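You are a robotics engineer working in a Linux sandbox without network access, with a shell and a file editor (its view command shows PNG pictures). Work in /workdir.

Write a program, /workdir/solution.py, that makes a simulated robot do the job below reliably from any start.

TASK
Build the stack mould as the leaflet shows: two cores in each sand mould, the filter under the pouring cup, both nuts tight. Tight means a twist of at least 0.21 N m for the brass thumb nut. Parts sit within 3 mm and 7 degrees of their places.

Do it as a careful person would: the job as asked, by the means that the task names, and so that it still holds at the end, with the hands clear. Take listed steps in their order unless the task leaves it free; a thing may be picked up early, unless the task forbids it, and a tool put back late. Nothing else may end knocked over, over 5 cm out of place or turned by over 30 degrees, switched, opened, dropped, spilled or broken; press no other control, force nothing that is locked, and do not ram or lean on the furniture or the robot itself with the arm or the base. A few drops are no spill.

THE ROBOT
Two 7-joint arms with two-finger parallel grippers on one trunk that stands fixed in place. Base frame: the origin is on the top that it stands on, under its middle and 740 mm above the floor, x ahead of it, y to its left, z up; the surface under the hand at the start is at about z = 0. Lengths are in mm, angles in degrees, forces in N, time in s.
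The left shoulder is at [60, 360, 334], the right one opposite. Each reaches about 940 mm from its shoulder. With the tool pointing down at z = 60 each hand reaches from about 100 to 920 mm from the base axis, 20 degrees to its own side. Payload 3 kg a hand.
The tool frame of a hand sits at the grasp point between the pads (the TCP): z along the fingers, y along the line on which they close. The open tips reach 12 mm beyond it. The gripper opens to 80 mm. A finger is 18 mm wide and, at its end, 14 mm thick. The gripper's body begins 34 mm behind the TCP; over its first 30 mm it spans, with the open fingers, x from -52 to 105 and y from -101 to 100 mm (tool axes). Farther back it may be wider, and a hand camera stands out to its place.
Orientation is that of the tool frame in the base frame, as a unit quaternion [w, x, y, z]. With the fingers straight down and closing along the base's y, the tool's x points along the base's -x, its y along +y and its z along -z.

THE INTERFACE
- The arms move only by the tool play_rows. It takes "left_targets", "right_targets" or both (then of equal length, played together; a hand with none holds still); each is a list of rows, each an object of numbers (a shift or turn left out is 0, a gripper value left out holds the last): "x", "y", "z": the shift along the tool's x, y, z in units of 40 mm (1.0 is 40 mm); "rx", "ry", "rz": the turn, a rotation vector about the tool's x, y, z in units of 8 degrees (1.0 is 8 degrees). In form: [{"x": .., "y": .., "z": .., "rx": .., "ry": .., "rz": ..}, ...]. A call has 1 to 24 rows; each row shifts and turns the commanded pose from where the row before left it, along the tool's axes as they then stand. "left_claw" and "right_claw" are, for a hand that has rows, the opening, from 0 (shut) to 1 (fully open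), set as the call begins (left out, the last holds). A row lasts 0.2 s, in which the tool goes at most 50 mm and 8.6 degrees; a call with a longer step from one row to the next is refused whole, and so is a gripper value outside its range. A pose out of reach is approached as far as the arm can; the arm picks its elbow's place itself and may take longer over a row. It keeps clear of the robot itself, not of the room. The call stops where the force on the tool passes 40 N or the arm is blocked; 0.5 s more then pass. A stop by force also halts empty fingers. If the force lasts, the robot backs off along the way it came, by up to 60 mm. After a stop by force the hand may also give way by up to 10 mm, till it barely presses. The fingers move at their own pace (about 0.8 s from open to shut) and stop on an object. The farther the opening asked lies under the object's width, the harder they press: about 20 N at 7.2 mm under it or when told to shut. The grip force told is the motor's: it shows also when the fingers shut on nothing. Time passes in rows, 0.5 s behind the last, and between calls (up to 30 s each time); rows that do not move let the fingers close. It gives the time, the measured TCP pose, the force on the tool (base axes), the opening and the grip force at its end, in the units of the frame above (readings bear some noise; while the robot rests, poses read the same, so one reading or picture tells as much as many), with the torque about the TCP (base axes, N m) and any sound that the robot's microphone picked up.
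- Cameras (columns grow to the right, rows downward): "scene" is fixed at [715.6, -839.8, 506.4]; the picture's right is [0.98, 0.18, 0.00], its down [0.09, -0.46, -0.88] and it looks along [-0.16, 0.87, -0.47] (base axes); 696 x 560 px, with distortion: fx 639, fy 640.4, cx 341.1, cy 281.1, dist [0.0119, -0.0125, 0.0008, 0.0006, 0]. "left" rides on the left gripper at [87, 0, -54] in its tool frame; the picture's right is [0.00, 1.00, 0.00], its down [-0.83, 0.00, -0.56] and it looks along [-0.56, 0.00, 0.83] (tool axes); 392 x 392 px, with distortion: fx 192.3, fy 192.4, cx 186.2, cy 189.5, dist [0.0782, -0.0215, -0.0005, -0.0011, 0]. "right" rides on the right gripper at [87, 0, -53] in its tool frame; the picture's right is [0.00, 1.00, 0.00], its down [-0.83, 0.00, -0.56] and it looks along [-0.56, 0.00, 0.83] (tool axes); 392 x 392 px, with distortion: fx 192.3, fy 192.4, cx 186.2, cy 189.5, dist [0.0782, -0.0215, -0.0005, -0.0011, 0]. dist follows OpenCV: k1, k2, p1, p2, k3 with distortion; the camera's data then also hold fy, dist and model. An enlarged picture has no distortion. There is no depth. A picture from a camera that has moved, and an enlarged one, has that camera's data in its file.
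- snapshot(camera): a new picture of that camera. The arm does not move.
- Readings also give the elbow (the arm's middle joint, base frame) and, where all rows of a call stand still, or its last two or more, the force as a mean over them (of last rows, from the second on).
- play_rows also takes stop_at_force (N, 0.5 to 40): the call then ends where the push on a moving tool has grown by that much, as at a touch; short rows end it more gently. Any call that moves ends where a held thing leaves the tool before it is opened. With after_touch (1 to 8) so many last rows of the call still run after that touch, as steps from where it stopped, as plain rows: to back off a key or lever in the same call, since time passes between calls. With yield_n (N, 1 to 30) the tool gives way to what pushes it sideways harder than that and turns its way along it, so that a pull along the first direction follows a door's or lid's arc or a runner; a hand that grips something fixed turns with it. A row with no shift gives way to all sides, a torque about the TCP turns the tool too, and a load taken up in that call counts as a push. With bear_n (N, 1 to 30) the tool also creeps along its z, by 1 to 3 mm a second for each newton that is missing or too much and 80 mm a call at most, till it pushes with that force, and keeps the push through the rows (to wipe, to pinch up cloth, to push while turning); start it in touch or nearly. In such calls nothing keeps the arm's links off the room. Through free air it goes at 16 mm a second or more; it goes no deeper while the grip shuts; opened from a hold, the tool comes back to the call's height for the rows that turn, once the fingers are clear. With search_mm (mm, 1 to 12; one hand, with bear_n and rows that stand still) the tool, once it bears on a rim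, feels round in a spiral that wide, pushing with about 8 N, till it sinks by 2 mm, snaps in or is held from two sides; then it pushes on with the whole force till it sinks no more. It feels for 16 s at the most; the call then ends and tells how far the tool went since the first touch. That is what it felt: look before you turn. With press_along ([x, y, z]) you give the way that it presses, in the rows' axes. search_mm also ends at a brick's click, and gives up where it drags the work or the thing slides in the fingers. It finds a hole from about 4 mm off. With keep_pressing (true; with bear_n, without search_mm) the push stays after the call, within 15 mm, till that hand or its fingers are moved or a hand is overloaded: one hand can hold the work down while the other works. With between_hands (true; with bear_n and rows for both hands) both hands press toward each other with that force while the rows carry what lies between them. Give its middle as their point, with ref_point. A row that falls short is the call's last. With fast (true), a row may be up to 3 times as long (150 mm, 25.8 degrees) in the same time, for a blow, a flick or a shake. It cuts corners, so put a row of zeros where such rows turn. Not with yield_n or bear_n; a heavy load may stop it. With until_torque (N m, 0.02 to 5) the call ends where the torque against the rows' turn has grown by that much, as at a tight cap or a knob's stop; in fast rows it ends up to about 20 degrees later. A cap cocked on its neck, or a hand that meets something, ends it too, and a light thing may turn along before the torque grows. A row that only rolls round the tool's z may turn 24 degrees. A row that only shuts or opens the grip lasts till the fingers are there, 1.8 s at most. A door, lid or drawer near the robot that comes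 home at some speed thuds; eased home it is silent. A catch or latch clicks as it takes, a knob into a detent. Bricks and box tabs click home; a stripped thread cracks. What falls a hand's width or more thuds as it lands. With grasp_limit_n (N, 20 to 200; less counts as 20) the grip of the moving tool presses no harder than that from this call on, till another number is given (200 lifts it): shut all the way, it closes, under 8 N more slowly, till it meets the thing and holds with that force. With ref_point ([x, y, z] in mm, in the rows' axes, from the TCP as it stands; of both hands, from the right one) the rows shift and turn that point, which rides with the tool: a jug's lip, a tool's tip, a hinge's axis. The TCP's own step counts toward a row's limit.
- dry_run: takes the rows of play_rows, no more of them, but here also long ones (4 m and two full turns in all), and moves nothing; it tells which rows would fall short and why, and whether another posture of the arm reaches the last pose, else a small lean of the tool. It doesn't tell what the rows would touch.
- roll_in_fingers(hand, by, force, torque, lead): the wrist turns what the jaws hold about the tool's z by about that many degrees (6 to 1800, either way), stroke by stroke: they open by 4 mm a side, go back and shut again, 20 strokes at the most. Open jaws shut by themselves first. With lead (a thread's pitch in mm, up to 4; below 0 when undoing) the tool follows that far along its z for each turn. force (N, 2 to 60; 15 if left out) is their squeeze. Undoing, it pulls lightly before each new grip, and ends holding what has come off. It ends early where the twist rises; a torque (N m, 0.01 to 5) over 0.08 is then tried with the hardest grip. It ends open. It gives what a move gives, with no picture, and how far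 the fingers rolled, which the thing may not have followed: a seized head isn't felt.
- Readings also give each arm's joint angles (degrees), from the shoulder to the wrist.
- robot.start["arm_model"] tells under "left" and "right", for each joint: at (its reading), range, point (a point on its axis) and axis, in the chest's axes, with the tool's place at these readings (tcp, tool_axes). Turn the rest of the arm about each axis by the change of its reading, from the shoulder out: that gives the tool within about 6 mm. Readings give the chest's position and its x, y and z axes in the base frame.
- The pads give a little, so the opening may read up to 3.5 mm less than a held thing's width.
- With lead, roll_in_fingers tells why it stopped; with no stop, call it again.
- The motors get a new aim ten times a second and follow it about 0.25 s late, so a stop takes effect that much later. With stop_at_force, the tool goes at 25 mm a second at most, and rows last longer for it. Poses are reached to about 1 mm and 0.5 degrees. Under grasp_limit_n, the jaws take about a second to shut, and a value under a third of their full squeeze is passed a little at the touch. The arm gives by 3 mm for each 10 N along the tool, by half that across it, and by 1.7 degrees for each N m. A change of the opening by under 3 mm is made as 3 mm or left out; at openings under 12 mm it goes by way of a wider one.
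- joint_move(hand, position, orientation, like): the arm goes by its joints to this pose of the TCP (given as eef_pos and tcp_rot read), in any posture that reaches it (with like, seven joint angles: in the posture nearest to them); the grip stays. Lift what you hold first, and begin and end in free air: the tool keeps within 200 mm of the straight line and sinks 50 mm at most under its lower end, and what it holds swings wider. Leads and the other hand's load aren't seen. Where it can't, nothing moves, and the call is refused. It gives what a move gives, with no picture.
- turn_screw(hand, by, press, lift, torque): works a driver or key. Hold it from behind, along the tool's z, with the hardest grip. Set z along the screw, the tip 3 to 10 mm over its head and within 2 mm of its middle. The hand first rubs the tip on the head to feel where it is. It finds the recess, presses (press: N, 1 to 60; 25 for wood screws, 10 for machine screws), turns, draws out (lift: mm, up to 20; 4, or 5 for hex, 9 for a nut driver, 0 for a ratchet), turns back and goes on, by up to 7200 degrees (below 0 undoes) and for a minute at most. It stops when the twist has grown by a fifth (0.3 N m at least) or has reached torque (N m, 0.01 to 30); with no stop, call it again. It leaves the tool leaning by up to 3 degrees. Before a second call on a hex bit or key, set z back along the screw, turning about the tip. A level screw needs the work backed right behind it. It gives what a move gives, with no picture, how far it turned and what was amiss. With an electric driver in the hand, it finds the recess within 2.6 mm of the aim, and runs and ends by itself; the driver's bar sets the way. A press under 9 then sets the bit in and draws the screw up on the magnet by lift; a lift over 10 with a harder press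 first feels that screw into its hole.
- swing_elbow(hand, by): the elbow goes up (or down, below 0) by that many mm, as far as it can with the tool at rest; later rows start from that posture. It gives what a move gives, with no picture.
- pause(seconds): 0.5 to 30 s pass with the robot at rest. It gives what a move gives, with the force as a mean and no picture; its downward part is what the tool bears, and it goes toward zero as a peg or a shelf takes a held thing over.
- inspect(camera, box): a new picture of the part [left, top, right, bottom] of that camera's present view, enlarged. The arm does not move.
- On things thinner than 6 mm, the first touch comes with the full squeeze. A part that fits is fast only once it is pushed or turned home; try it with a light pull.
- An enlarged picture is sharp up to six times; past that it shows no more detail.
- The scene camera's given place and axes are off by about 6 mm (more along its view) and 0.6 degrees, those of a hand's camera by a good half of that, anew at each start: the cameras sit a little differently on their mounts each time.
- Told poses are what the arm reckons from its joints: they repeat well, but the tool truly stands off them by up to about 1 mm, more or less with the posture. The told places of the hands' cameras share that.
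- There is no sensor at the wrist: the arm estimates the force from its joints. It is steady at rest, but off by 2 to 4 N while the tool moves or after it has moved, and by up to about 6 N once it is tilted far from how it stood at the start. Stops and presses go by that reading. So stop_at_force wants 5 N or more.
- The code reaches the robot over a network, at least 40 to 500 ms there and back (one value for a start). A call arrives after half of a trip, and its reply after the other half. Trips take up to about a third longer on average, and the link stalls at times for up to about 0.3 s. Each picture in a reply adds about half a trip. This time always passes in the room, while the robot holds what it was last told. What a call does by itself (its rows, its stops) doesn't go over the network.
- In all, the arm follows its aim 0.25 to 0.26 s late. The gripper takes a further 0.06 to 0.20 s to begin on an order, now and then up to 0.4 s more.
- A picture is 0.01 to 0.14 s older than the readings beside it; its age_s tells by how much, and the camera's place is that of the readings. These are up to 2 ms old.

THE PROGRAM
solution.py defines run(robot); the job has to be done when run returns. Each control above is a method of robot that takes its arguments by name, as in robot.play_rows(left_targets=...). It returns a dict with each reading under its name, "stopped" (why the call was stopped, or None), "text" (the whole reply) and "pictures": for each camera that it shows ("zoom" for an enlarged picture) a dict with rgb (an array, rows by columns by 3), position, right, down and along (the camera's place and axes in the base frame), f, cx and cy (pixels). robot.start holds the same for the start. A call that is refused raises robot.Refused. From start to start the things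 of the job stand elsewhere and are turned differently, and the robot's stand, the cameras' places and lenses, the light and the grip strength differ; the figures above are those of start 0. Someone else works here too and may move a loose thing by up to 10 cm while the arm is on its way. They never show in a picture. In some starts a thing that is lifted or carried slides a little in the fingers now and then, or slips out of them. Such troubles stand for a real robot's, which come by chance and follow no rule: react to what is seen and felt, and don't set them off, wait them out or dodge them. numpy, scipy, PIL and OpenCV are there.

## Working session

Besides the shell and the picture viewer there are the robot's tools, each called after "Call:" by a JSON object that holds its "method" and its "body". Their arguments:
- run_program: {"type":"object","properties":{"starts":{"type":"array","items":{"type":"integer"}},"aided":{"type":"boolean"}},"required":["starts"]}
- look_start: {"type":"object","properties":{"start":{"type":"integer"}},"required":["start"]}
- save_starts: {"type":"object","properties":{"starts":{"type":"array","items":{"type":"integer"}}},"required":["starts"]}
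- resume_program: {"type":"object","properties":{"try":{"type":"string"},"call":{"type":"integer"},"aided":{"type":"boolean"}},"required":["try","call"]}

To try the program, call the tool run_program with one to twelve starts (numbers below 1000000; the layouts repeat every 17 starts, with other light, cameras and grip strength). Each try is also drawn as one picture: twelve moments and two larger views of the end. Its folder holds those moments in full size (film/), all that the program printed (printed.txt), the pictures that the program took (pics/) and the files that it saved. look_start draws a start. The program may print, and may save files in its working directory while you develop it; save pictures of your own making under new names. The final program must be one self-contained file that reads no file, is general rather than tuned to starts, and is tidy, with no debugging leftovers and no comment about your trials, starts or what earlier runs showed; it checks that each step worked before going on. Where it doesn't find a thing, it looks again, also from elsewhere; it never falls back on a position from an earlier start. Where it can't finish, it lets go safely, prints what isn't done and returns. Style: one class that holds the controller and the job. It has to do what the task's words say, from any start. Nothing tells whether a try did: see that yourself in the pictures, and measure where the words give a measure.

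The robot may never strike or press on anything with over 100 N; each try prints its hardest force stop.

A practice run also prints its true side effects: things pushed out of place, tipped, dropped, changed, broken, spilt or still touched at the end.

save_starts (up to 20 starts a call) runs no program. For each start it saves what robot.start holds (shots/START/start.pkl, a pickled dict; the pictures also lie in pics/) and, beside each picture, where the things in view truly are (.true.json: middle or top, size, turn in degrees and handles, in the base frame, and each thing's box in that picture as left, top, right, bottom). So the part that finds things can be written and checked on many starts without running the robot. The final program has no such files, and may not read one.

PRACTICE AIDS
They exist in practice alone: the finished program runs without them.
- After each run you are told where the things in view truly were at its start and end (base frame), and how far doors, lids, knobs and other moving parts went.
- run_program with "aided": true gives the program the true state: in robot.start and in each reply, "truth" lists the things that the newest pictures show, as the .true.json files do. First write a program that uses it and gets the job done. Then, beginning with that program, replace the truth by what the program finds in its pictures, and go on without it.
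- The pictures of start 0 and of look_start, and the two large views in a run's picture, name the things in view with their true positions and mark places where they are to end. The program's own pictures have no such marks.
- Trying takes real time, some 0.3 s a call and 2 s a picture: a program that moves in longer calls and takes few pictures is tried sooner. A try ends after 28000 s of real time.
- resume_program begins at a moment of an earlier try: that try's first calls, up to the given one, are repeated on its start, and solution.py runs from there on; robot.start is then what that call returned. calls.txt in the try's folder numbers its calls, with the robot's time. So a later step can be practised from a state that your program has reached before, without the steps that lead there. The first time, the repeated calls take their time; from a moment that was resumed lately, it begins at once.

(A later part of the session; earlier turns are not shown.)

```bash
cd /workdir; ls; ls dev runs | head -150; cat dev/mk.py; cat dev/trailer.py; cat dev/x38.py; wc -l src/*
```

```text
dev
lay.py
m1.png
m2.png
pics
runs
shots
solution.py
src
start0
dev:
base.py
e1.py
e10.py
e2.py
e3.py
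e4.py
e5.py
e6.py
e7.py
e8.py
e9.py
ed.py
held.py
log.sh
mk.py
mont.py
par.sh
q.sh
seg.sh
show.py
showlog.py
src_030
src_031
src_035
src_037
src_039
state.py
t_arm.py
t_bench.py
t_c113.py
t_cal.py
t_cal2.py
t_cal3.py
t_drop.py
t_drop2.py
t_flip.py
t_ground.py
t_haul.py
t_holder.py
t_lab.py
t_ledge.py
t_maps.py
t_near.py
t_plan.py
t_survey.py
trailer.py
util.py
vis.py
x1.py
x2.py
x3.py
x35.py
x38.py
x4.py
x5.py
x6.py
x7.py

runs:
002_start2
003_start7
004_start0
005_start7
006_start2
007_start2
008_start7
009_start7
010_start7
011_start7
012_start17
012_start18
012_start19
012_start20
012_start21
012_start22
012_start23
012_start24
012_start25
013_start26
013_start27
013_start28
013_start29
013_start30
013_start31
013_start32
013_start33
014_start7
015_start21
016_start30
017_start37
018_start37
019_start37
020_start37
021_start37
022_start37
023_start37
024_start37
025_start37
026_start37
027_start37
028_start37
029_start37
030_start38
030_start40
030_start41
031_start51
031_start52
031_start53
031_start56
031_start59
031_start60
031_start61
031_start62
031_start64
031_start65
031_start66
031_start67
032_start59
033_start59
034_start59
035_start68
035_start69
035_start71
035_start72
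035_start73
035_start74
035_start75
035_start76
035_start77
035_start80
035_start81
035_start82
036_start88
036_start91
036_start92
036_start97
037_start102
037_start103
037_start104
037_start106
037_start108
037_start110
037_start111
037_start112
037_start113
037_start115
037_start117
037_start118
038_start111
"""mk.py [final] | [exp=file] [resume=RUNDIR:CALL]"""
import sys,glob,pickle,base64
a=dict(x.split('=',1) if '=' in x else (x,1) for x in sys.argv[1:])
s=''.join(open(f).read() for f in sorted(glob.glob('/workdir/src/[a-z]_*.py')))
if 'final' not in a:
    s+=open('/workdir/dev/trailer.py').read()
    if 'exp' in a: s+=open(a['exp']).read()
    if 'resume' in a:
        R=[]
        for item in a['resume'].split(','):
            d,n=item.split(':'); S=pickle.load(open(f'/workdir/runs/{d}/states.pkl','rb'))
            t=[float(l.split()[1]) for l in open(f'/workdir/runs/{d}/calls.txt') if l.split()[0]==n][0]
            R.append((t,int(n),base64.b64encode(S[int(n)][1])))
        s+=f"\nRESUME={R!r}\n"
open('/workdir/solution.py','w').write(s); compile(s,'solution.py','exec'); print(len(s.splitlines()),'lines')


# ======================= development trailer =======================
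import pickle, time, zlib, base64, traceback, copy
np.set_printoptions(suppress=True, precision=2, linewidth=200)
LOG, VIEWS, STATES = [], [], {}
B = StackMouldBuilder
def _d(t): return f"{t.kind} {middle(t).round(1)} yaw {heading(t.pose[:3,0]):.1f} lean {lean(t.pose):.1f} s{t.score:.2f}"
def _p(h,p): return f"{p[:3,3].round(1)} tw {yaw_of(h,p)[1]:.0f} tilt {np.degrees(np.arcsin(p[2,0])):.0f} roll {np.degrees(np.arcsin(p[2,1])):.0f}"
class Proxy:
    def __init__(s, r, n=0): s.r=r; s.n=n; s.start=r.start; s.Refused=r.Refused; s.t=r.start.get('t',0); s.truth=[]
    def __getattr__(s, k):
        f=getattr(s.r,k)
        def g(**a):
            s.n+=1; out=f(**a); s.t=out.get('t',s.t)
            if k=='inspect': s.pic=out['pictures']['zoom']
            if out.get('truth'): s.truth=out['truth']
            if k in ('roll_in_fingers','swing_elbow','joint_move'):
                h=a['hand']; print('   ',k,round(a.get('by',0)),'t',out['t'],out[h+'_eef_pos'],'elbow',out[h+'_elbow'],'q',np.round(out[h+'_joint angles']).astype(int),out.get('fingers rolled'),out.get('strokes'),out['stopped'],out.get('sound') or '')
            if (k=='dry_run' and 'every row is in reach' not in out['text']): print('     ',k,out['text'][:330].replace('\n',' '))
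            return out
        return g
def wrap(name, after=None, before=None):
    f=getattr(B,name)
    def g(self,*a,**k):
        pre=before(self,*a,**k) if before else None
        try: out=f(self,*a,**k)
        except Mishap as e:
            if not hasattr(e,'said'): e.said=print(f'   !{name}: {e}')
            raise
        except (ValueError,IndexError,TypeError,KeyError,AttributeError,NameError,cv2.error) as e:
            print('BUG',traceback.format_exc()[-700:]); raise Mishap('bug')
        if after: after(self,out,pre,*a,**k)
        return out
    setattr(B,name,g)
def a_play(s,out,pre,poses,**o):
    h=s.hand; e=s.tool()[:3,3]-poses[-1][:3,3]; r=np.degrees(Rotation.from_matrix(s.tool()[:3,:3]@poses[-1][:3,:3].T).magnitude())
    print(f"      #{s.robot.n} t{s.robot.t:.0f} {h[0]} n{len(poses)} {s.tool()[:3,3].round(1)} e{e.round(1)} r{r:.1f} F{np.round(s.reply[h+'_contact_force'])} M{np.round(s.reply[h+'_moment'],2)} w{s.width()} g{s.reply[h+'_gripper_force']} q{np.round(s.reply[h+'_joint angles']).astype(int)} sag{arm_joints(h,s.tool()[None])[0][0,2]-s.reply[h+'_elbow'][2]:.0f}",(s.reply['stopped'] or '').replace('the force on the tool changed by as much as was asked','TOUCH').replace("; the commanded pose now lies on the row's line, as far along as the tool got",'')[:150], s.reply.get('sound') or '')
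wrap('play',a_play)
def a_zoom(s,v,pre,*a):
    v.id=len(VIEWS)
    VIEWS.append(dict(png=cv2.imencode('.png',s.robot.pic['rgb'])[1],f=v.f,tool=v.tool,centre=v.centre,mount=v.mount,correction=v.correction.copy(),width=s.width(),hand=s.hand,cast=s.cast.get(s.hand),held=copy.deepcopy(s.held and (s.held.kind,s.held.pose)),truth=s.robot.truth,n=s.robot.n))
wrap('zoom',a_zoom)
_fit=fit; LAST=[None]
def fit(thing,views,slack,span,others=(),calibrate=False):
    p0=thing.pose.copy(); out=_fit(thing,views,slack,span,others,calibrate); LAST[0]=out
    LOG.append((thing.kind,[getattr(v,'id',None) for v in views],p0,thing.pose.copy(),out,[(t.kind,t.pose) for t in others],bool(len(views) and np.allclose(views[0].tool,np.eye(4)))))
    return out
def tru(s,t):
    T=[x for x in s.robot.truth if t.kind in x['name'] or (t.kind=='tips' and 'base' in x['name'])]
    if not T: return ''
    x=min(T,key=lambda x:norm(middle(t)-x['centre'])); return f"| true {x['centre']} {x['yaw']} {x['tilt']}"
wrap('confirm',lambda s,o,pre,t,v:print(f'   confirm v{v[-1].id} {o}',_d(t),'moved',(middle(t)-pre).round(1),'sup',LAST[0].round(2),tru(s,t)),lambda s,t,v:middle(t))
wrap('study',lambda s,o,pre,t:print(f'   study v{len(VIEWS)-1} {o}',pre,'->',_d(t),tru(s,t)),lambda s,t:_d(t))
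def a_held(s,o,pre,v,*a):
    w=part(s.held.kind,v.tool@s.held.pose); print(f'   held v{v.id} turn {o:.1f} shift',(middle(s.held)-pre).round(2),'sup',LAST[0].round(2),_d(w),tru(s,w))
wrap('measure_held',a_held,lambda s,v,*a:middle(s.held))
wrap('measure_holder',lambda s,o,pre,st,v:print(f'   holder v{v[-1].id}',_d(s.holder(st)),'moved',(middle(s.holder(st))-pre).round(2),'sup',np.round([l[4].max() for l in LOG[-9:]],2)[[0,np.argmax([l[4].max() for l in LOG[-9:]])]],tru(s,s.holder(st))),lambda s,st,v:middle(s.holder(st)))
wrap('seated',lambda s,o,pre,st,t:print(f'   seated v{len(VIEWS)-1} {o}',_d(t),'off',(t.pose[:3,3]-s.goal(st)[:3,3]).round(1),'sup',LAST[0].round(2),tru(s,t)))
wrap('pass_ledge',lambda s,o,pre,st,p,l,r:print(f'   ledge {l} r{r} {o} h{s.height(st):.1f}'))
wrap('search',lambda s,o,pre,st:print(f'   search h{pre:.1f}->{s.height(st):.1f}',s.reply['stopped'][28:70] if s.reply['stopped'] else None),lambda s,st:s.height(st))
wrap('hover',lambda s,o,pre,st,p:o or print('   hover False'))
wrap('insert',lambda s,o,pre,st,p:print(f'   insert {o}'))
wrap('plan',lambda s,p,pre,*a:print('  PLAN',f'{time.process_time()-pre:.1f}s',p and f"{_d(p.thing)} {p.hand} final {p.final} w{p.width} c{p.cost:.1f} {_p(p.hand,p.pick)} -> {_p(p.hand,p.place)}"),lambda *a:time.process_time())
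wrap('calibrate',lambda s,o,pre,h:print('   calib',h,s.correction[h][:3,3].round(2),np.degrees(Rotation.from_matrix(s.correction[h][:3,:3]).as_rotvec()).round(2),LAST[0].round(2)))
def a_survey(s,o,pre):
    for t in s.stack+s.loose: print('    ',_d(t))
    print('  SURVEY missing',s.missing(),'t',s.robot.t)
wrap('survey',a_survey)
def snapshot(s,tag):
    s.old=0
    d={k:v for k,v in vars(s).items() if k not in('robot','reply','room') and not callable(v)}
    d=copy.deepcopy(d)
    for v in d['wide'].values(): v.image=np.zeros(v.image.shape,np.uint8)
    if d['past'] is not None: d['past']=np.clip(d['past'],-120,120).astype(np.int8)
    d['bench']=d['bench'].astype(np.int16)
    STATES[s.robot.n]=(tag,zlib.compress(pickle.dumps(d),1))
T0=time.time()
def b_attempt(s,st):
    print(f'STEP {22-len(s.steps)} {st.kind} {st.x} call {s.robot.n} t {s.robot.t:.0f} real {time.time()-T0:.0f}'); snapshot(s,st.kind)
wrap('attempt',None,b_attempt)
wrap('screw_down',None,lambda s,st,p:(print('SCREW call',s.robot.n),snapshot(s,'screw')))
def restore(robot,n,blob):
    s=B.__new__(B); vars(s).update(pickle.loads(zlib.decompress(base64.b64decode(blob))))
    s.robot,s.reply=Proxy(robot,n),robot.start; s.bench=np.float32(s.bench); s.past=np.float32(s.past)
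    for t in s.stack+s.loose+[s.held]*bool(s.held): t.solid=SHAPES[t.kind]; t.hidden=getattr(t,'hidden',False)
    s.update_room(); s.aim={h:s.tool(h) for h in SIDE}; s.tried=getattr(s,'tried',[]); s.origin=getattr(s,'origin',None); s.steps=leaflet()[21-len(s.steps)-getattr(s,'old',1)*(len(s.steps)>1):]
    s.recover=lambda:vars(s).pop('recover')
    first=[True]; old=s.survey
    def survey():
        if first: first.pop()
        else: old()
    s.survey=survey
    return s
def run(robot):
    s=restore(robot,*min(RESUME,key=lambda r:abs(r[0]-robot.start['t']))[1:]) if RESUME and robot.start['t']>5 else B(Proxy(robot))
    try: experiment(s)
    except BaseException: print(traceback.format_exc()[-900:])
    print(' '*2600+'END t',s.robot.t,'real',round(time.time()-T0),'left',len(s.steps),'surveys',s.surveys)
    pickle.dump((VIEWS,LOG),open('views.pkl','wb')); pickle.dump(STATES,open('states.pkl','wb'))
def experiment(s): s.build()
RESUME=None

def experiment(s):
    s.steps=s.steps[:1]
    s.screw_down=lambda st,nut:(print('WOULD SCREW',_d(nut)),True)[1]
    s.park=lambda:None if not s.steps else B.park(s)
    s.build()
   17 src/a_head.py
  203 src/b_shapes.py
   93 src/c_vision.py
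  329 src/d_survey.py
  326 src/e_plan.py
  778 src/f_job.py
 1746 total
```

```bash
cd /workdir; cat src/f_job.py
```

```text
# ------------------------------------------------------------------------------------------------- job

def leaflet():
    """The steps in their order; the first nut is tightened once more after the second.

    Each has a kind of part, its place along the line of the rods, the height of its underside there, and the
    ledges: how far over that height the part can catch on something as it goes down.
    """
    steps, z = [], BASE_TOP
    for _ in range(4):
        steps += [('mould', 0, z)] + [('core', x, z + HEIGHT['mould'] - SEAT_DEPTH) for x in SEATS]
        z += HEIGHT['mould']
    top = z + HEIGHT['cover']
    steps += [('cover', 0, z), ('filter', 0, top - RECESS_DEPTH), ('plate', 0, top)]
    steps += [('collar', x, top + HEIGHT['plate']) for x in RODS]
    steps += [('nut', x, top + HEIGHT['plate'] + HEIGHT['collar']) for x in (*RODS, RODS[0])] + [('cup', 0, top)]

    def ledges(kind, z):
        if kind in HOLDER:
            return [{'core': SEAT_DEPTH - 8, 'filter': RECESS_DEPTH, 'cup': HEIGHT['plate'] + 2}[kind]]
        cores = [HEIGHT['core'] - SEAT_DEPTH] if kind in ('mould', 'cover') and z > BASE_TOP else []
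        return [ledge - z for ledge in (ROD_TOP, THREAD_FOOT) if ledge > z] + cores

    return [Record(kind=kind, x=x, z=z, ledges=ledges(kind, z)) for kind, x, z in steps]


STATIONS = {'right': ((230, -230), (540, -170)), 'left': ((420, 330), (630, 290))}
HOLDER = {'core': 'mould', 'filter': 'cover', 'cup': 'plate'}
NUT_PITCH, NUT_TORQUE, TRIES = 1.25, 0.34, 18


class Mishap(Exception):
    """A step went wrong in a way that another try may mend."""


class StackMouldBuilder:
    """Drives the robot and builds the stack mould."""

    def __init__(self, robot):
        self.robot, self.reply = robot, robot.start
        self.correction, self.cast = {hand: np.eye(4) for hand in SIDE}, {}
        self.mount = {hand: inv(self.tool(hand)) @ told_camera(robot.start['pictures'][hand]) for hand in SIDE}
        self.wide = {hand: self.view_of(hand, robot.start['pictures'][hand]) for hand in SIDE}
        self.opening, self.aim = {hand: 80 for hand in SIDE}, {hand: self.tool(hand) for hand in SIDE}
        self.bench, self.past = np.zeros(MAP_SIZE, np.float32), None
        self.steps, self.stack, self.loose, self.tried, self.surveys = leaflet(), [], [], [], 0
        self.hand, self.held, self.origin, self.dropped, self.room = 'right', None, None, None, widened(self.bench)

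    # Moving

    def tool(self, hand=None):
        hand = hand or self.hand
        w, x, y, z = self.reply[f'{hand}_tcp_rot']
        return frame(self.reply[f'{hand}_eef_pos'], Rotation.from_quat([x, y, z, w]).as_matrix())

    def width(self):
        return self.reply[f'{self.hand}_grip_width']

    def at(self, pose, reach=8, angle=5):
        """Whether the tool is within so many mm and degrees of a pose."""
        off = inv(pose) @ self.tool()
        return norm(off[:3, 3]) < reach and Rotation.from_matrix(off[:3, :3]).magnitude() < np.radians(angle)

    def play(self, poses, **options):
        """Leads the tool through poses as far as it gets; tells whether it was stopped by a touch that the options ask for."""
        for leg in (poses[k:k + 24] for k in range(0, len(poses), 24)):
            rows = rows_through([halfway(self.aim[self.hand], self.tool()), *leg])
            self.reply = self.robot.play_rows(**{f'{self.hand}_targets': rows,
                                                 f'{self.hand}_claw': 0 if self.held else self.opening[self.hand] / 80}, **options)
            short = self.reply['stopped'] or not self.at(leg[-1])
            self.aim[self.hand] = self.tool() if short else leg[-1]
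            if self.held and self.width() < self.held.width - 5:
                self.dropped, self.held = part(self.held.kind, self.tool() @ self.held.pose), None
                raise Mishap(f'the {self.dropped.kind} is not in the fingers')
            if self.reply['stopped'] and not options:
                raise Mishap(self.reply['stopped'])
            if short:
                break
        return bool(self.reply['stopped'])

    def move(self, goal, step=25, rest=0, **options):
        return self.play(between(self.hand, self.tool(), goal, step) + [goal] * rest, **options)

    def lower(self, goal, step=2.5, force=7):
        """Feels its way to the goal; tells whether it touched something."""
        return self.move(goal, step, stop_at_force=force)

    def stir(self, start, depth, radius):
        """Sinks from start in small circles, so that a hole finds its way past a step; tells whether it was stopped."""
        turns = np.arange(1, 25) * 2 * np.pi / 5
        return self.play([frame((radius * np.cos(a), radius * np.sin(a), -depth * a / turns[-1])) @ start for a in turns], stop_at_force=9)

    def route(self, goal):
        """Tool poses that lead over all that stands on the way, to the goal or above it; a small part is carried low."""
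        hand, start, opening = self.hand, self.tool(), self.opening[self.hand]
        way = np.array([start, *between(hand, start, goal, 36)])
        if self.held and self.held.kind not in LONG:
            way[:-1, 2, 3] = np.minimum(way[:-1, 2, 3], start[2, 3] + 15)
        out = (arm_joints(hand, way)[1] - SHOULDER[hand])[1:-1, :2]
        way[1:-1, :2, 3] += unit(out) * np.maximum(NEAREST + 25 - norm(out, axis=1, keepdims=True), 0)
        lifts = lift_needed(hand, way, opening, self.room, len(MARGINS) - 1, 35)
        lifts = np.maximum(lifts, lack(self.room[-1], way, hand_points(opening)[0]) + 15)
        if self.held:
            lifts = np.maximum(lifts, lack(self.room[-1], way, carry(self.held.pose, skin(self.held.kind))) + 15)
        if lifts.max() > 0 or self.held:
            heights, k = ndimage.maximum_filter1d(way[:, 2, 3] + np.maximum(lifts + 5, 0), 3), np.arange(len(way))
            way[:, 2, 3] = (heights - 30 * np.abs(k - k[:, None])).max(axis=1)
        return [*between(hand, start, way[0], 30), *[p for a, b in zip(way, way[1:]) for p in between(hand, a, b, 47, 8.2)], way[-1]]

    def unwind(self, goal):
        """Takes the arm by its joints into its plain posture, high up and pointing toward the goal."""
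        bearing = heading(goal[:3, 3] - SHOULDER[self.hand])
        pose = frame(SHOULDER[self.hand]) @ spin(bearing) @ frame((560, 0, 30)) @ DOWN
        self.play(self.route(pose))
        x, y, z, w = Rotation.from_matrix(pose[:3, :3]).as_quat()
        self.reply = self.robot.joint_move(hand=self.hand, position=pose[:3, 3].tolist(), orientation=[w, x, y, z],
                                           like=[float(-SIDE[self.hand] * bearing), 0, 0, 112, 0, 68, 0])
        self.aim[self.hand] = self.tool()

    def travel(self, goal, opening=None):
        """Takes the working hand to the goal through free air, and lets it come to rest with its elbow up."""
        self.opening[self.hand] = opening or self.opening[self.hand]
        way = self.route(goal)
        self.play(way)
        joints = np.abs(self.reply[f'{self.hand}_joint angles'])
        if not self.at(way[-1]) or (not self.held and (joints[2] > 100 or joints[4] > 130)):
            self.unwind(goal)
            self.play(self.route(goal))
        sag = arm_joints(self.hand, self.tool()[None])[0][0, 2] - self.reply[f'{self.hand}_elbow'][2]
        if sag > 18:
            self.reply = self.robot.swing_elbow(hand=self.hand, by=float(sag))
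        if norm((self.tool() - goal)[:2, 3]) > 8:
            raise Mishap('the arm does not get there')
        if not self.at(goal, 2, 2):
            self.move(goal, 15, 1)

    def use(self, hand):
        """Makes a hand the working one; the other one waits at its own side."""
        if hand != self.hand:
            self.park()
        self.hand = hand

    def park(self):
        self.update_room()
        self.travel(frame((400, 470 * SIDE[self.hand], 330)) @ DOWN)

    def reachable(self, poses):
        """Whether the working arm can go through these tool poses."""
        poses = [self.tool(), *poses]
        way = [pose for a, b in zip(poses, poses[1:]) for pose in between(self.hand, a, b, 1000, 100)]
        try:
            return 'every row is in reach' in self.robot.dry_run(**{f'{self.hand}_targets': rows_through(poses[:1] + way)})['text']
        except self.robot.Refused:
            return False

    def update_room(self, without=None):
        self.room = widened(draw_heights(self.bench, self.others(without)))

    def others(self, thing):
        return [t for t in self.stack + self.loose if t is not thing]

    def ground(self):
        """Map of the height of what a round part can stand on."""
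        return draw_heights(self.bench * (self.bench < PILE_TOP), [t for t in self.stack + self.loose if t.kind in LONG])

    def forget(self, thing):
        self.stack, self.loose = [[t for t in things if t is not thing] for things in (self.stack, self.loose)]

    # Looking

    def view_of(self, hand, picture):
        tool = frame(self.tool(hand)[:3, 3], (told_camera(picture) @ inv(self.mount[hand]))[:3, :3])
        view = Record(image=cv2.GaussianBlur(np.float32(picture['rgb']), (0, 0), 0.9), f=picture['f'], tool=tool,
                      centre=np.array([picture['cx'], picture['cy']]), mount=self.mount[hand], correction=self.correction[hand],
                      gripper=Record(solid=hand_shape(self.reply[f'{hand}_grip_width']), pose=tool), screens=[])
        if hand in self.cast:
            view.labels = label(view, self.cast[hand])
        return view

    def zoom(self, centre, half):
        """An enlarged view of a square of the working hand's picture."""
        size = len(self.wide[self.hand].image) - 1
        half = np.clip(half, size / 12, size / 2)
        centre = np.clip(centre, half, size - half)
        box = [float(v) for v in (*centre - half, *centre + half)]
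        view = self.view_of(self.hand, self.robot.inspect(camera=self.hand, box=box)['pictures']['zoom'])
        if self.held:
            view.screens = [part(self.held.kind, view.tool @ self.held.pose)]
        return view

    def look(self, points, border=12):
        """A view of some points with a border of so many mm round them."""
        wide = Record(**{**vars(self.wide[self.hand]), 'tool': self.tool()})
        pixels, depth = project(wide, points)
        pixels = np.clip(pixels, 0, len(wide.image))
        return self.zoom((pixels.min(axis=0) + pixels.max(axis=0)) / 2,
                         np.ptp(pixels, axis=0).max() / 2 + border * wide.f / np.median(depth) + 4)

    def viewpoints(self, point, away, count, variety):
        """Tool poses from which the camera sees a point from well-spread directions.

        With a variety above 0 the hand is also turned differently for each; below 0 it is turned little.
        """
        mount, poses, rays = self.mount[self.hand], [], []
        neutral = yaw_of(self.hand, frame(point))
        for twist, tilt, slant, bearing in product(range(-120, 121, 40), (5, 25, 45), (8, 38), range(0, 360, 45)):
            axes, ray = spin(neutral[0] - neutral[1] + twist) @ pitch(tilt) @ DOWN, (spin(bearing) @ pitch(slant))[:3, 2]
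            sight = -ray @ (axes @ mount)[:3, :3]
            line = point + np.arange(20, away, 4)[:, None] * ray
            if abs(sight[0]) < 0.6 * sight[2] and -0.7 * sight[2] < sight[1] < 0.25 * sight[2] \
                    and (height_at(self.room[2], line) < line[:, 2]).all():
                poses.append(frame(point + away * ray - (axes @ mount)[:3, 3]) @ axes)
                rays.append(ray)
        poses, rays = np.reshape(poses, (-1, 4, 4)), np.reshape(rays, (-1, 3))
        costs = cost(self.hand, poses, 80, self.room)

        def unlike(pose):
            return np.degrees(Rotation.from_matrix(poses[:, :3, :3] @ pose[:3, :3].T).magnitude())

        chosen, spread = [], rays[:, 2] * -30 + min(variety, 0) * unlike(self.tool())
        while len(chosen) < count and np.isfinite(costs).any():
            best = np.argmax(spread - 5 * costs)
            costs[best] = np.inf
            if self.reachable([poses[best]]):
                apart = np.degrees(np.arccos(np.clip(rays @ rays[best], -1, 1))) + variety * unlike(poses[best])
                spread = np.minimum(spread, apart) if chosen else apart
                chosen.append(poses[best])
        return sorted(chosen, key=lambda pose: yaw_of(self.hand, pose)[0]) if variety > 0 else chosen

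    def views_round(self, thing, count=3, variety=-0.2):
        """Close views of a thing from several sides, by the nearer hand."""
        point, views = middle(thing), []
        self.use('left' if point[1] > 60 else 'right')
        self.update_room(thing)
        poses = self.viewpoints(point, 215 if thing.kind in LONG else 170, count, variety)
        self.update_room()
        for pose in poses:
            self.travel(pose, 80)
            views.append(self.look(corners(thing), 10 if thing.kind in LONG else 25))
        return views

    def study(self, thing):
        """Measures a thing from close by, whichever way it lies; tells whether it is there."""
        views, others = self.views_round(thing), self.others(thing)
        if len(views) < 2:
            return False
        for _ in range(2):
            place = middle(thing)
            found = locate(thing, views, others) if thing.kind in LONG else \
                identify(alike(thing.kind), place, views, self.ground(), others, 0.75)
            vars(thing).update(vars(found), studied=True)
            if norm(middle(thing) - place) < 4:
                break
        return thing.score > 0.47 and (thing.kind not in LONG or vacant(thing, self.stack))

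    def calibrate(self, hand):
        """Finds how a hand's camera sits on its mount, from views all round a mould, if possible one that lies flat."""
        slabs = [t for t in self.loose if t.kind in ('mould', 'cover') and (middle(t)[1] > 60) == (hand == 'left')]
        slabs.sort(key=lambda t: norm(middle(t)[:2] - (500, 280 * SIDE[hand])) + 150 * (t.kind == 'cover') + 30 * lean(t.pose))
        for slab in slabs:
            views, others = self.views_round(slab, 4, 1), self.others(slab)
            if len(views) < 3:
                continue
            fit_camera(slab, views, others)
            level = height_at(self.bench, middle(slab))
            flat = lean(slab.pose) < 2 and abs(slab.pose[2, 3] - level) < 8
            if flat:
                slab.pose[2, 3] = level
            if (flat or slab is slabs[-1]) \
                    and fit(slab, views, (3, 3, 3, 3, 3, 0.03 if flat else 3), 9, others, calibrate=True).min() > 0.45:
                return
            self.correction[hand][:] = np.eye(4)
        raise Mishap(f'the {hand} camera does not measure a mould')

    def overview(self, hand):
        """Views of a hand's side of the bench from high up, from new places each time."""
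        self.use(hand)
        stations, axes = [], pitch(19) @ DOWN
        shift = min(self.surveys, 1) * 60 * np.array([np.cos(2.4 * self.surveys), np.sin(2.4 * self.surveys)])
< truncated lines 282-489 >
...e a tool pose leaves it."""
        self.travel(raised(place, 30))
        kind, before = self.held.kind, self.held.pose
        try:
            self.measure_held(self.look(self.held_corners()))
        except Mishap:
            self.held.pose = before
        ground = height_at(self.bench, carry(place, middle(self.held)))
        gap = 0 if kind in LONG else underside(part(kind, place @ self.held.pose)) - ground
        if not self.lower(raised(place, 5 - gap), 5):
            self.lower(raised(place, -1.5 - gap), 1.5, 5)
        thing = self.release()
        if kind not in LONG and lean(thing.pose) < 60:
            thing.pose = frame((*middle(thing)[:2], ground))
        self.loose.append(thing)
        self.update_room()

    def put_back(self):
        """Frees the hand: a long part goes back to its place on the bench, a round one to a free place."""
        held, place = self.held, None
        if held.kind not in LONG:
            places = free_spots(self.hand, self.tool()[:3, 3], self.room, self.past)
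            place = resting_poses(self.hand, held.kind, inv(held.pose), held.opening, places, self.room, self.tried)[1]
        if place is None:
            places = turned(self.origin, inv(held.pose), held.kind)
            place = places[cost(self.hand, places, held.opening, self.room).clip(max=99).argmin()]
        self.tried += [place] * (held.kind not in LONG)
        self.set_down(place)

    def drag(self, plan):
        """Takes the plan's part along its path as far as it goes, in the fingers or ahead of them, and leaves it there."""
        if plan.width:
            self.grasp(plan)
        start = self.tool()
        for motion in plan.path:
            if self.move(motion @ start, 4, stop_at_force=12):
                break
        way = (self.tool() - start)[:3, 3]
        if way[2] > 5:
            self.lower(raised(self.tool(), -HAUL_LIFT - BASE_TOP), 2.5, 6)
        if self.held:
            self.loose.append(self.release())
        else:
            self.play([frame(-5 * unit(way)) @ raised(self.tool(), height) for height in (0, 25, 50)])
            plan.thing.pose = frame(unit(way) * max(norm(way) - PUSH_GAP, 0)) @ plan.thing.pose
            if not self.study(plan.thing):
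                raise Mishap(f'the {plan.thing.kind} is not where it was pushed')

    # Placing

    def holder(self, step):
        """The part that a step's part is set into, or else the base."""
        return [t for t in self.stack if t.kind == HOLDER.get(step.kind, 'base')][-1]

    def goal(self, step):
        holder = self.holder(step).pose
        return frame((*carry(holder, (step.x, 0, 0))[:2], holder[2, 3] + step.z - self.holder(step).level)) @ spin(heading(holder[:3, 0]))

    def aimed(self, step, place):
        """The tool pose, turned about like place, that brings the held part to the step's goal."""
        goal, held = self.goal(step), self.held
        if held.kind in LONG:
            return min((goal @ spin(yaw) @ inv(held.pose) for yaw in (0, 180)), key=lambda p: norm(p[:3, :3] - place[:3, :3]))
        upright = frame(axes=turned_to(place @ held.pose, (0, 0, 1))) @ inv(held.pose) if lean(place @ held.pose) > 3 else place
        return frame(goal[:3, 3] - (upright @ held.pose)[:3, 3]) @ upright

    def marks(self, step):
        """Points on what a step's part is to be set on."""
        if step.kind in HOLDER:
            return corners(self.holder(step))
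        return carry(self.stack[0].pose, [(x, 0, z) for x in ([step.x] if step.x else RODS) for z in (ROD_TOP - 20, ROD_TOP)])

    def measure_holder(self, step, views):
        """Measures anew what a step's part is to be set on, seeking it where it was and close by."""
        holder = self.holder(step)
        kind, others = 'tips' if holder.kind == 'base' else holder.kind, [t for t in self.stack[1:] if t is not holder]
        slack = (0, 0, 0, 4, 4, 1.5) if kind == 'tips' and step.x else (0, 0, 2, 4, 4, 1.5)
        tries = [part(kind, frame((x, y, holder.level - holder.pose[2, 3])) @ holder.pose) for x, y in product((0, -4, 4), repeat=2)]
        for found in tries:
            found.score = fit(found, views, slack, 5, others).max() - 0.05 * (found is not tries[0])
        found = max(tries, key=lambda t: t.score)
        if found.score < 0.45:
            raise Mishap(f'the {holder.kind} is not where it was')
        self.shift_stack(holder, found.pose)

    def sight_rods(self, step, plan):
        """Measures the rods with the empty hand turned as it will be for the step, so that its errors cancel."""
        self.update_room()
        self.travel(raised(plan.place, ROD_TOP + 80 - plan.place[2, 3]), plan.opening)
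        views = [self.look(self.marks(step))]
        self.measure_holder(step, views)
        self.move(raised(self.tool(), -50), 20, 1)
        self.measure_holder(step, views + [self.look(self.marks(step))])

    def hover(self, step, place):
        """Brings the held part just over its first ledge, measuring it and its goal; tells whether its grip will do."""
        entry = step.ledges[0]
        if step.kind in HOLDER:
            over = lift_needed(self.hand, self.aimed(step, place)[None], self.opening[self.hand], self.room, len(MARGINS) - 1)[0]
            self.travel(raised(self.aimed(step, place), max(over + 5, entry + 50)))
            self.measure_holder(step, [self.look(self.marks(step))])
            self.move(raised(self.aimed(step, place), max(over + 5, entry + 50)))
            self.move(raised(self.aimed(step, place), entry + 16), 12, 1)
        else:
            self.travel(raised(self.aimed(step, place), entry + 22))
        view = self.look(np.vstack([self.held_corners(), self.marks(step)]) if step.kind not in LONG else self.held_corners())
        self.measure_held(view)
        if step.kind not in LONG:
            self.measure_holder(step, [view])
        target = self.aimed(step, place)
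        points = carry(target, np.vstack(hand_points(self.width())))
        if min(distance(t.solid, carry(inv(t.pose), points)).min() for t in self.stack) < (1 if step.kind == 'mould' else 0.3):
            return False
        self.move(raised(target, entry + 8), 4)
        return True

    def height(self, step):
        """How far the held part is over its goal."""
        return (self.tool() @ self.held.pose)[2, 3] - self.goal(step)[2, 3]

    def ease(self, step, place, height):
        """Sets the held part straight where it is, then draws it up to a height over its goal."""
        target = self.aimed(step, place)
        self.move(raised(target, self.height(step) + 1.5), 1, 1)
        if self.lower(raised(target, max(height, self.height(step))), 4, 12):
            raise Mishap(f'the {step.kind} is stuck')

    def search(self, step):
        """Lets the held part feel round for its rod and slide down it; where it does, the aim is set right by that."""
        before = self.height(step)
        self.reply = self.robot.play_rows(**{f'{self.hand}_targets': [{}] * 2}, bear_n=5, search_mm=3, press_along=(-self.tool()[2, :3]).tolist())
        self.aim[self.hand] = self.tool()
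        if self.height(step) < before - 3:
            off = (self.goal(step) - self.tool() @ self.held.pose)[:3, 3] * (1, 1, 0)
            self.held.pose[:3, 3] += off @ self.tool()[:3, :3]

    def pass_ledge(self, step, place, ledge, radius):
        """One go at taking the held part down past a ledge, straight or stirred; it is eased back if that fails."""
        target, past = self.aimed(step, place), max(ledge - 4.5, 2.2)
        if self.height(step) < past:
            return True
        depth, force = (10, 12) if step.kind == 'filter' else (7, 6)
        if not self.lower(raised(target, ledge + 3.5), 8, 10) and not (radius and self.stir(raised(target, ledge + 3), 6, radius)):
            self.lower(raised(target, ledge - depth), 1.8, force)
        if step.kind in ('collar', 'nut') and past < self.height(step) < ledge + 3:
            self.search(step)
        passed = self.height(step) < past
        if step.kind in LONG or not passed:
            passed &= self.measure_held(self.look(self.held_corners()), step.kind in LONG) < 1.5
        if not passed:
            self.ease(step, place, ledge + 3.5)
        return passed

    def insert(self, step, place):
        """Lowers the held part into its place, a nut onto its thread; tells whether it got there, else lifts it clear again."""
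        if not self.hover(step, place):
            return False
        if all(any(self.pass_ledge(step, place, ledge, radius) for radius in (0, 1, 1.5, 2)) for ledge in step.ledges):
            target = self.aimed(step, place)
            if step.kind == 'nut':
                self.lower(target, 1.5, 5)
                self.reply = self.robot.play_rows(**{f'{self.hand}_targets': [{'rz': 2}] * 4}, bear_n=4)
                return True
            for _ in range(3):
                if self.height(step) > 6:
                    self.lower(raised(target, 4), 8, 10)
            if step.ledges[-1] > 7:
                self.lower(raised(target, -2.5), 1.5, 6)
            if self.height(step) < 2.2:
                return True
        self.ease(step, place, step.ledges[0] + 16)
        return False

    def roll(self, by, torque=NUT_TORQUE):
        """Turns the nut between the fingers along its thread; tells whether the twist reached the torque."""
        self.reply = self.robot.roll_in_fingers(hand=self.hand, by=by, lead=float(np.sign(by)) * NUT_PITCH, force=20, torque=torque)
        self.aim[self.hand] = self.tool()
        return 'rose to the torque' in (self.reply['stopped'] or '')

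    def screw_down(self, step, nut):
        """Turns the nut between the fingers down its rod, backing it off where it binds; tells whether it is tight in its place."""
        gap, torque, self.held = nut.pose[2, 3] - self.goal(step)[2, 3], NUT_TORQUE, None
        seat = self.tool()[2, 3] - gap
        for _ in range(8):
            tight = self.roll(int(np.clip(400 + 300 * gap, 400, 1800)), torque)
            gap = self.tool()[2, 3] - seat
            if gap < (3.5 if tight else -4):
                break
            if tight:
                self.roll(-200)
            elif gap < -1:
                torque = max(torque - 0.04, NUT_TORQUE - 0.08)
        self.play([self.tool()])
        self.move(raised(self.tool(), 35), 12, 1)
        return self.seated(step, nut) and tight

    def tighten(self, step, nut):
        """Goes to a nut that is on its rod already and screws it down."""
        self.update_room(nut)
        plans = [plan for hand in SIDE for plan in direct_plans(hand, nut, nut.pose, self.room, self.room, self.tried)]
        if not plans:
            raise Mishap('the nut cannot be gripped')
        plan = min(plans, key=lambda plan: plan.cost)
        self.use(plan.hand)
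        self.tried, plan.thing = self.tried + [plan.pick], nut
        if not self.reach_for(plan):
            raise Mishap('the nut is not where it was')
        self.forget(nut)
        return self.screw_down(step, nut)

    def seated(self, step, thing):
        """Whether a part is seen in its place; then it joins the stack, else the loose parts if it is seen at all."""
        goal = self.goal(step)
        thing.pose = goal if thing.kind not in LONG else min((goal @ spin(yaw) for yaw in (0, 180)), key=lambda p: norm(p - thing.pose))
        if fit(thing, [self.look(corners(thing))], (1, 1, 1, 1, 1, 1), 2.5, self.stack)[0] < 0.5 and not self.study(thing):
            raise Mishap(f'the {step.kind} is not in its place')
        there = thing.kind == step.kind and norm(middle(thing) - carry(goal, (0, 0, HEIGHT[step.kind] / 2))) < 2.5 \
            and min(lean(thing.pose), 180 - lean(thing.pose) if step.kind in SYMMETRIC else 180) < 5
        if there:
            thing.pose, thing.level = frame(middle(thing) - (0, 0, HEIGHT[step.kind] / 2)) @ spin(heading(thing.pose[:3, 0])), step.z
        self.loose = [t for t in self.loose if vacant(t, [thing])]
        (self.stack if there else self.loose).append(thing)
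        self.update_room()
        return there

    def attempt(self, step):
        """One go at a step; tells whether its part is in its place after it."""
        dropped, self.dropped = self.dropped, None
        if dropped and norm((middle(dropped) - self.goal(step)[:3, 3])[:2]) < 40:
            return self.seated(step, dropped)
        for nut in self.stack + self.loose:
            if step.kind == nut.kind == 'nut' and norm((middle(nut) - self.goal(step)[:3, 3])[:2]) < 4 and lean(nut.pose) < 8:
                return self.tighten(step, nut)
        plan = self.plan(step)
        self.tried += [plan.pick, plan.place]
        if plan.final and step.kind not in HOLDER:
            self.sight_rods(step, plan)
        if not self.reach_for(plan):
            believed = corners(plan.thing)
            if not self.study(plan.thing):
                raise Mishap(f'the {step.kind} is not where it was')
            plan.thing.hidden = norm(corners(plan.thing)[:, None] - believed, axis=2).min(axis=1).max() < 3
            return False
        if hasattr(plan, 'path'):
            self.drag(plan)
            return False
        self.grasp(plan)
        self.move(raised(self.tool(), 16), 8)
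        if not plan.final:
            self.set_down(plan.place)
            return False
        if not any(self.insert(step, plan.place) for _ in range(2)):
            self.put_back()
            return False
        if step.kind == 'nut':
            return self.screw_down(step, part('nut', self.tool() @ self.held.pose))
        return self.seated(step, self.release())

    def recover(self):
        """Draws the working hand up and frees it."""
        self.play([self.tool()])
        self.lower(raised(self.tool(), np.clip(300 - self.tool()[2, 3], 0, 40)), 5, 15)
        if self.held:
            self.put_back()

    def build(self):
        """Does the steps in their order; after a mishap it frees the hand, looks round again and goes on."""
        tries, lost, parked = 0, True, False
        while not parked and tries < TRIES + 3:
            tries += 1
            try:
                if lost:
                    self.recover()
                if not self.steps or tries > TRIES:
                    self.park()
                    parked = True
                    continue
                if lost:
                    self.survey()
                    lost = False
                if self.attempt(self.steps[0]):
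                    self.steps, self.tried, tries = self.steps[1:], [], 0
            except (Mishap, self.robot.Refused, ValueError) as mishap:
                print(f'Trying again: {mishap}')
                lost = True
        print('Not done: ' + ', '.join(step.kind for step in self.steps) if self.steps else 'The stack mould is built.')


def run(robot):
    StackMouldBuilder(robot).build()
```

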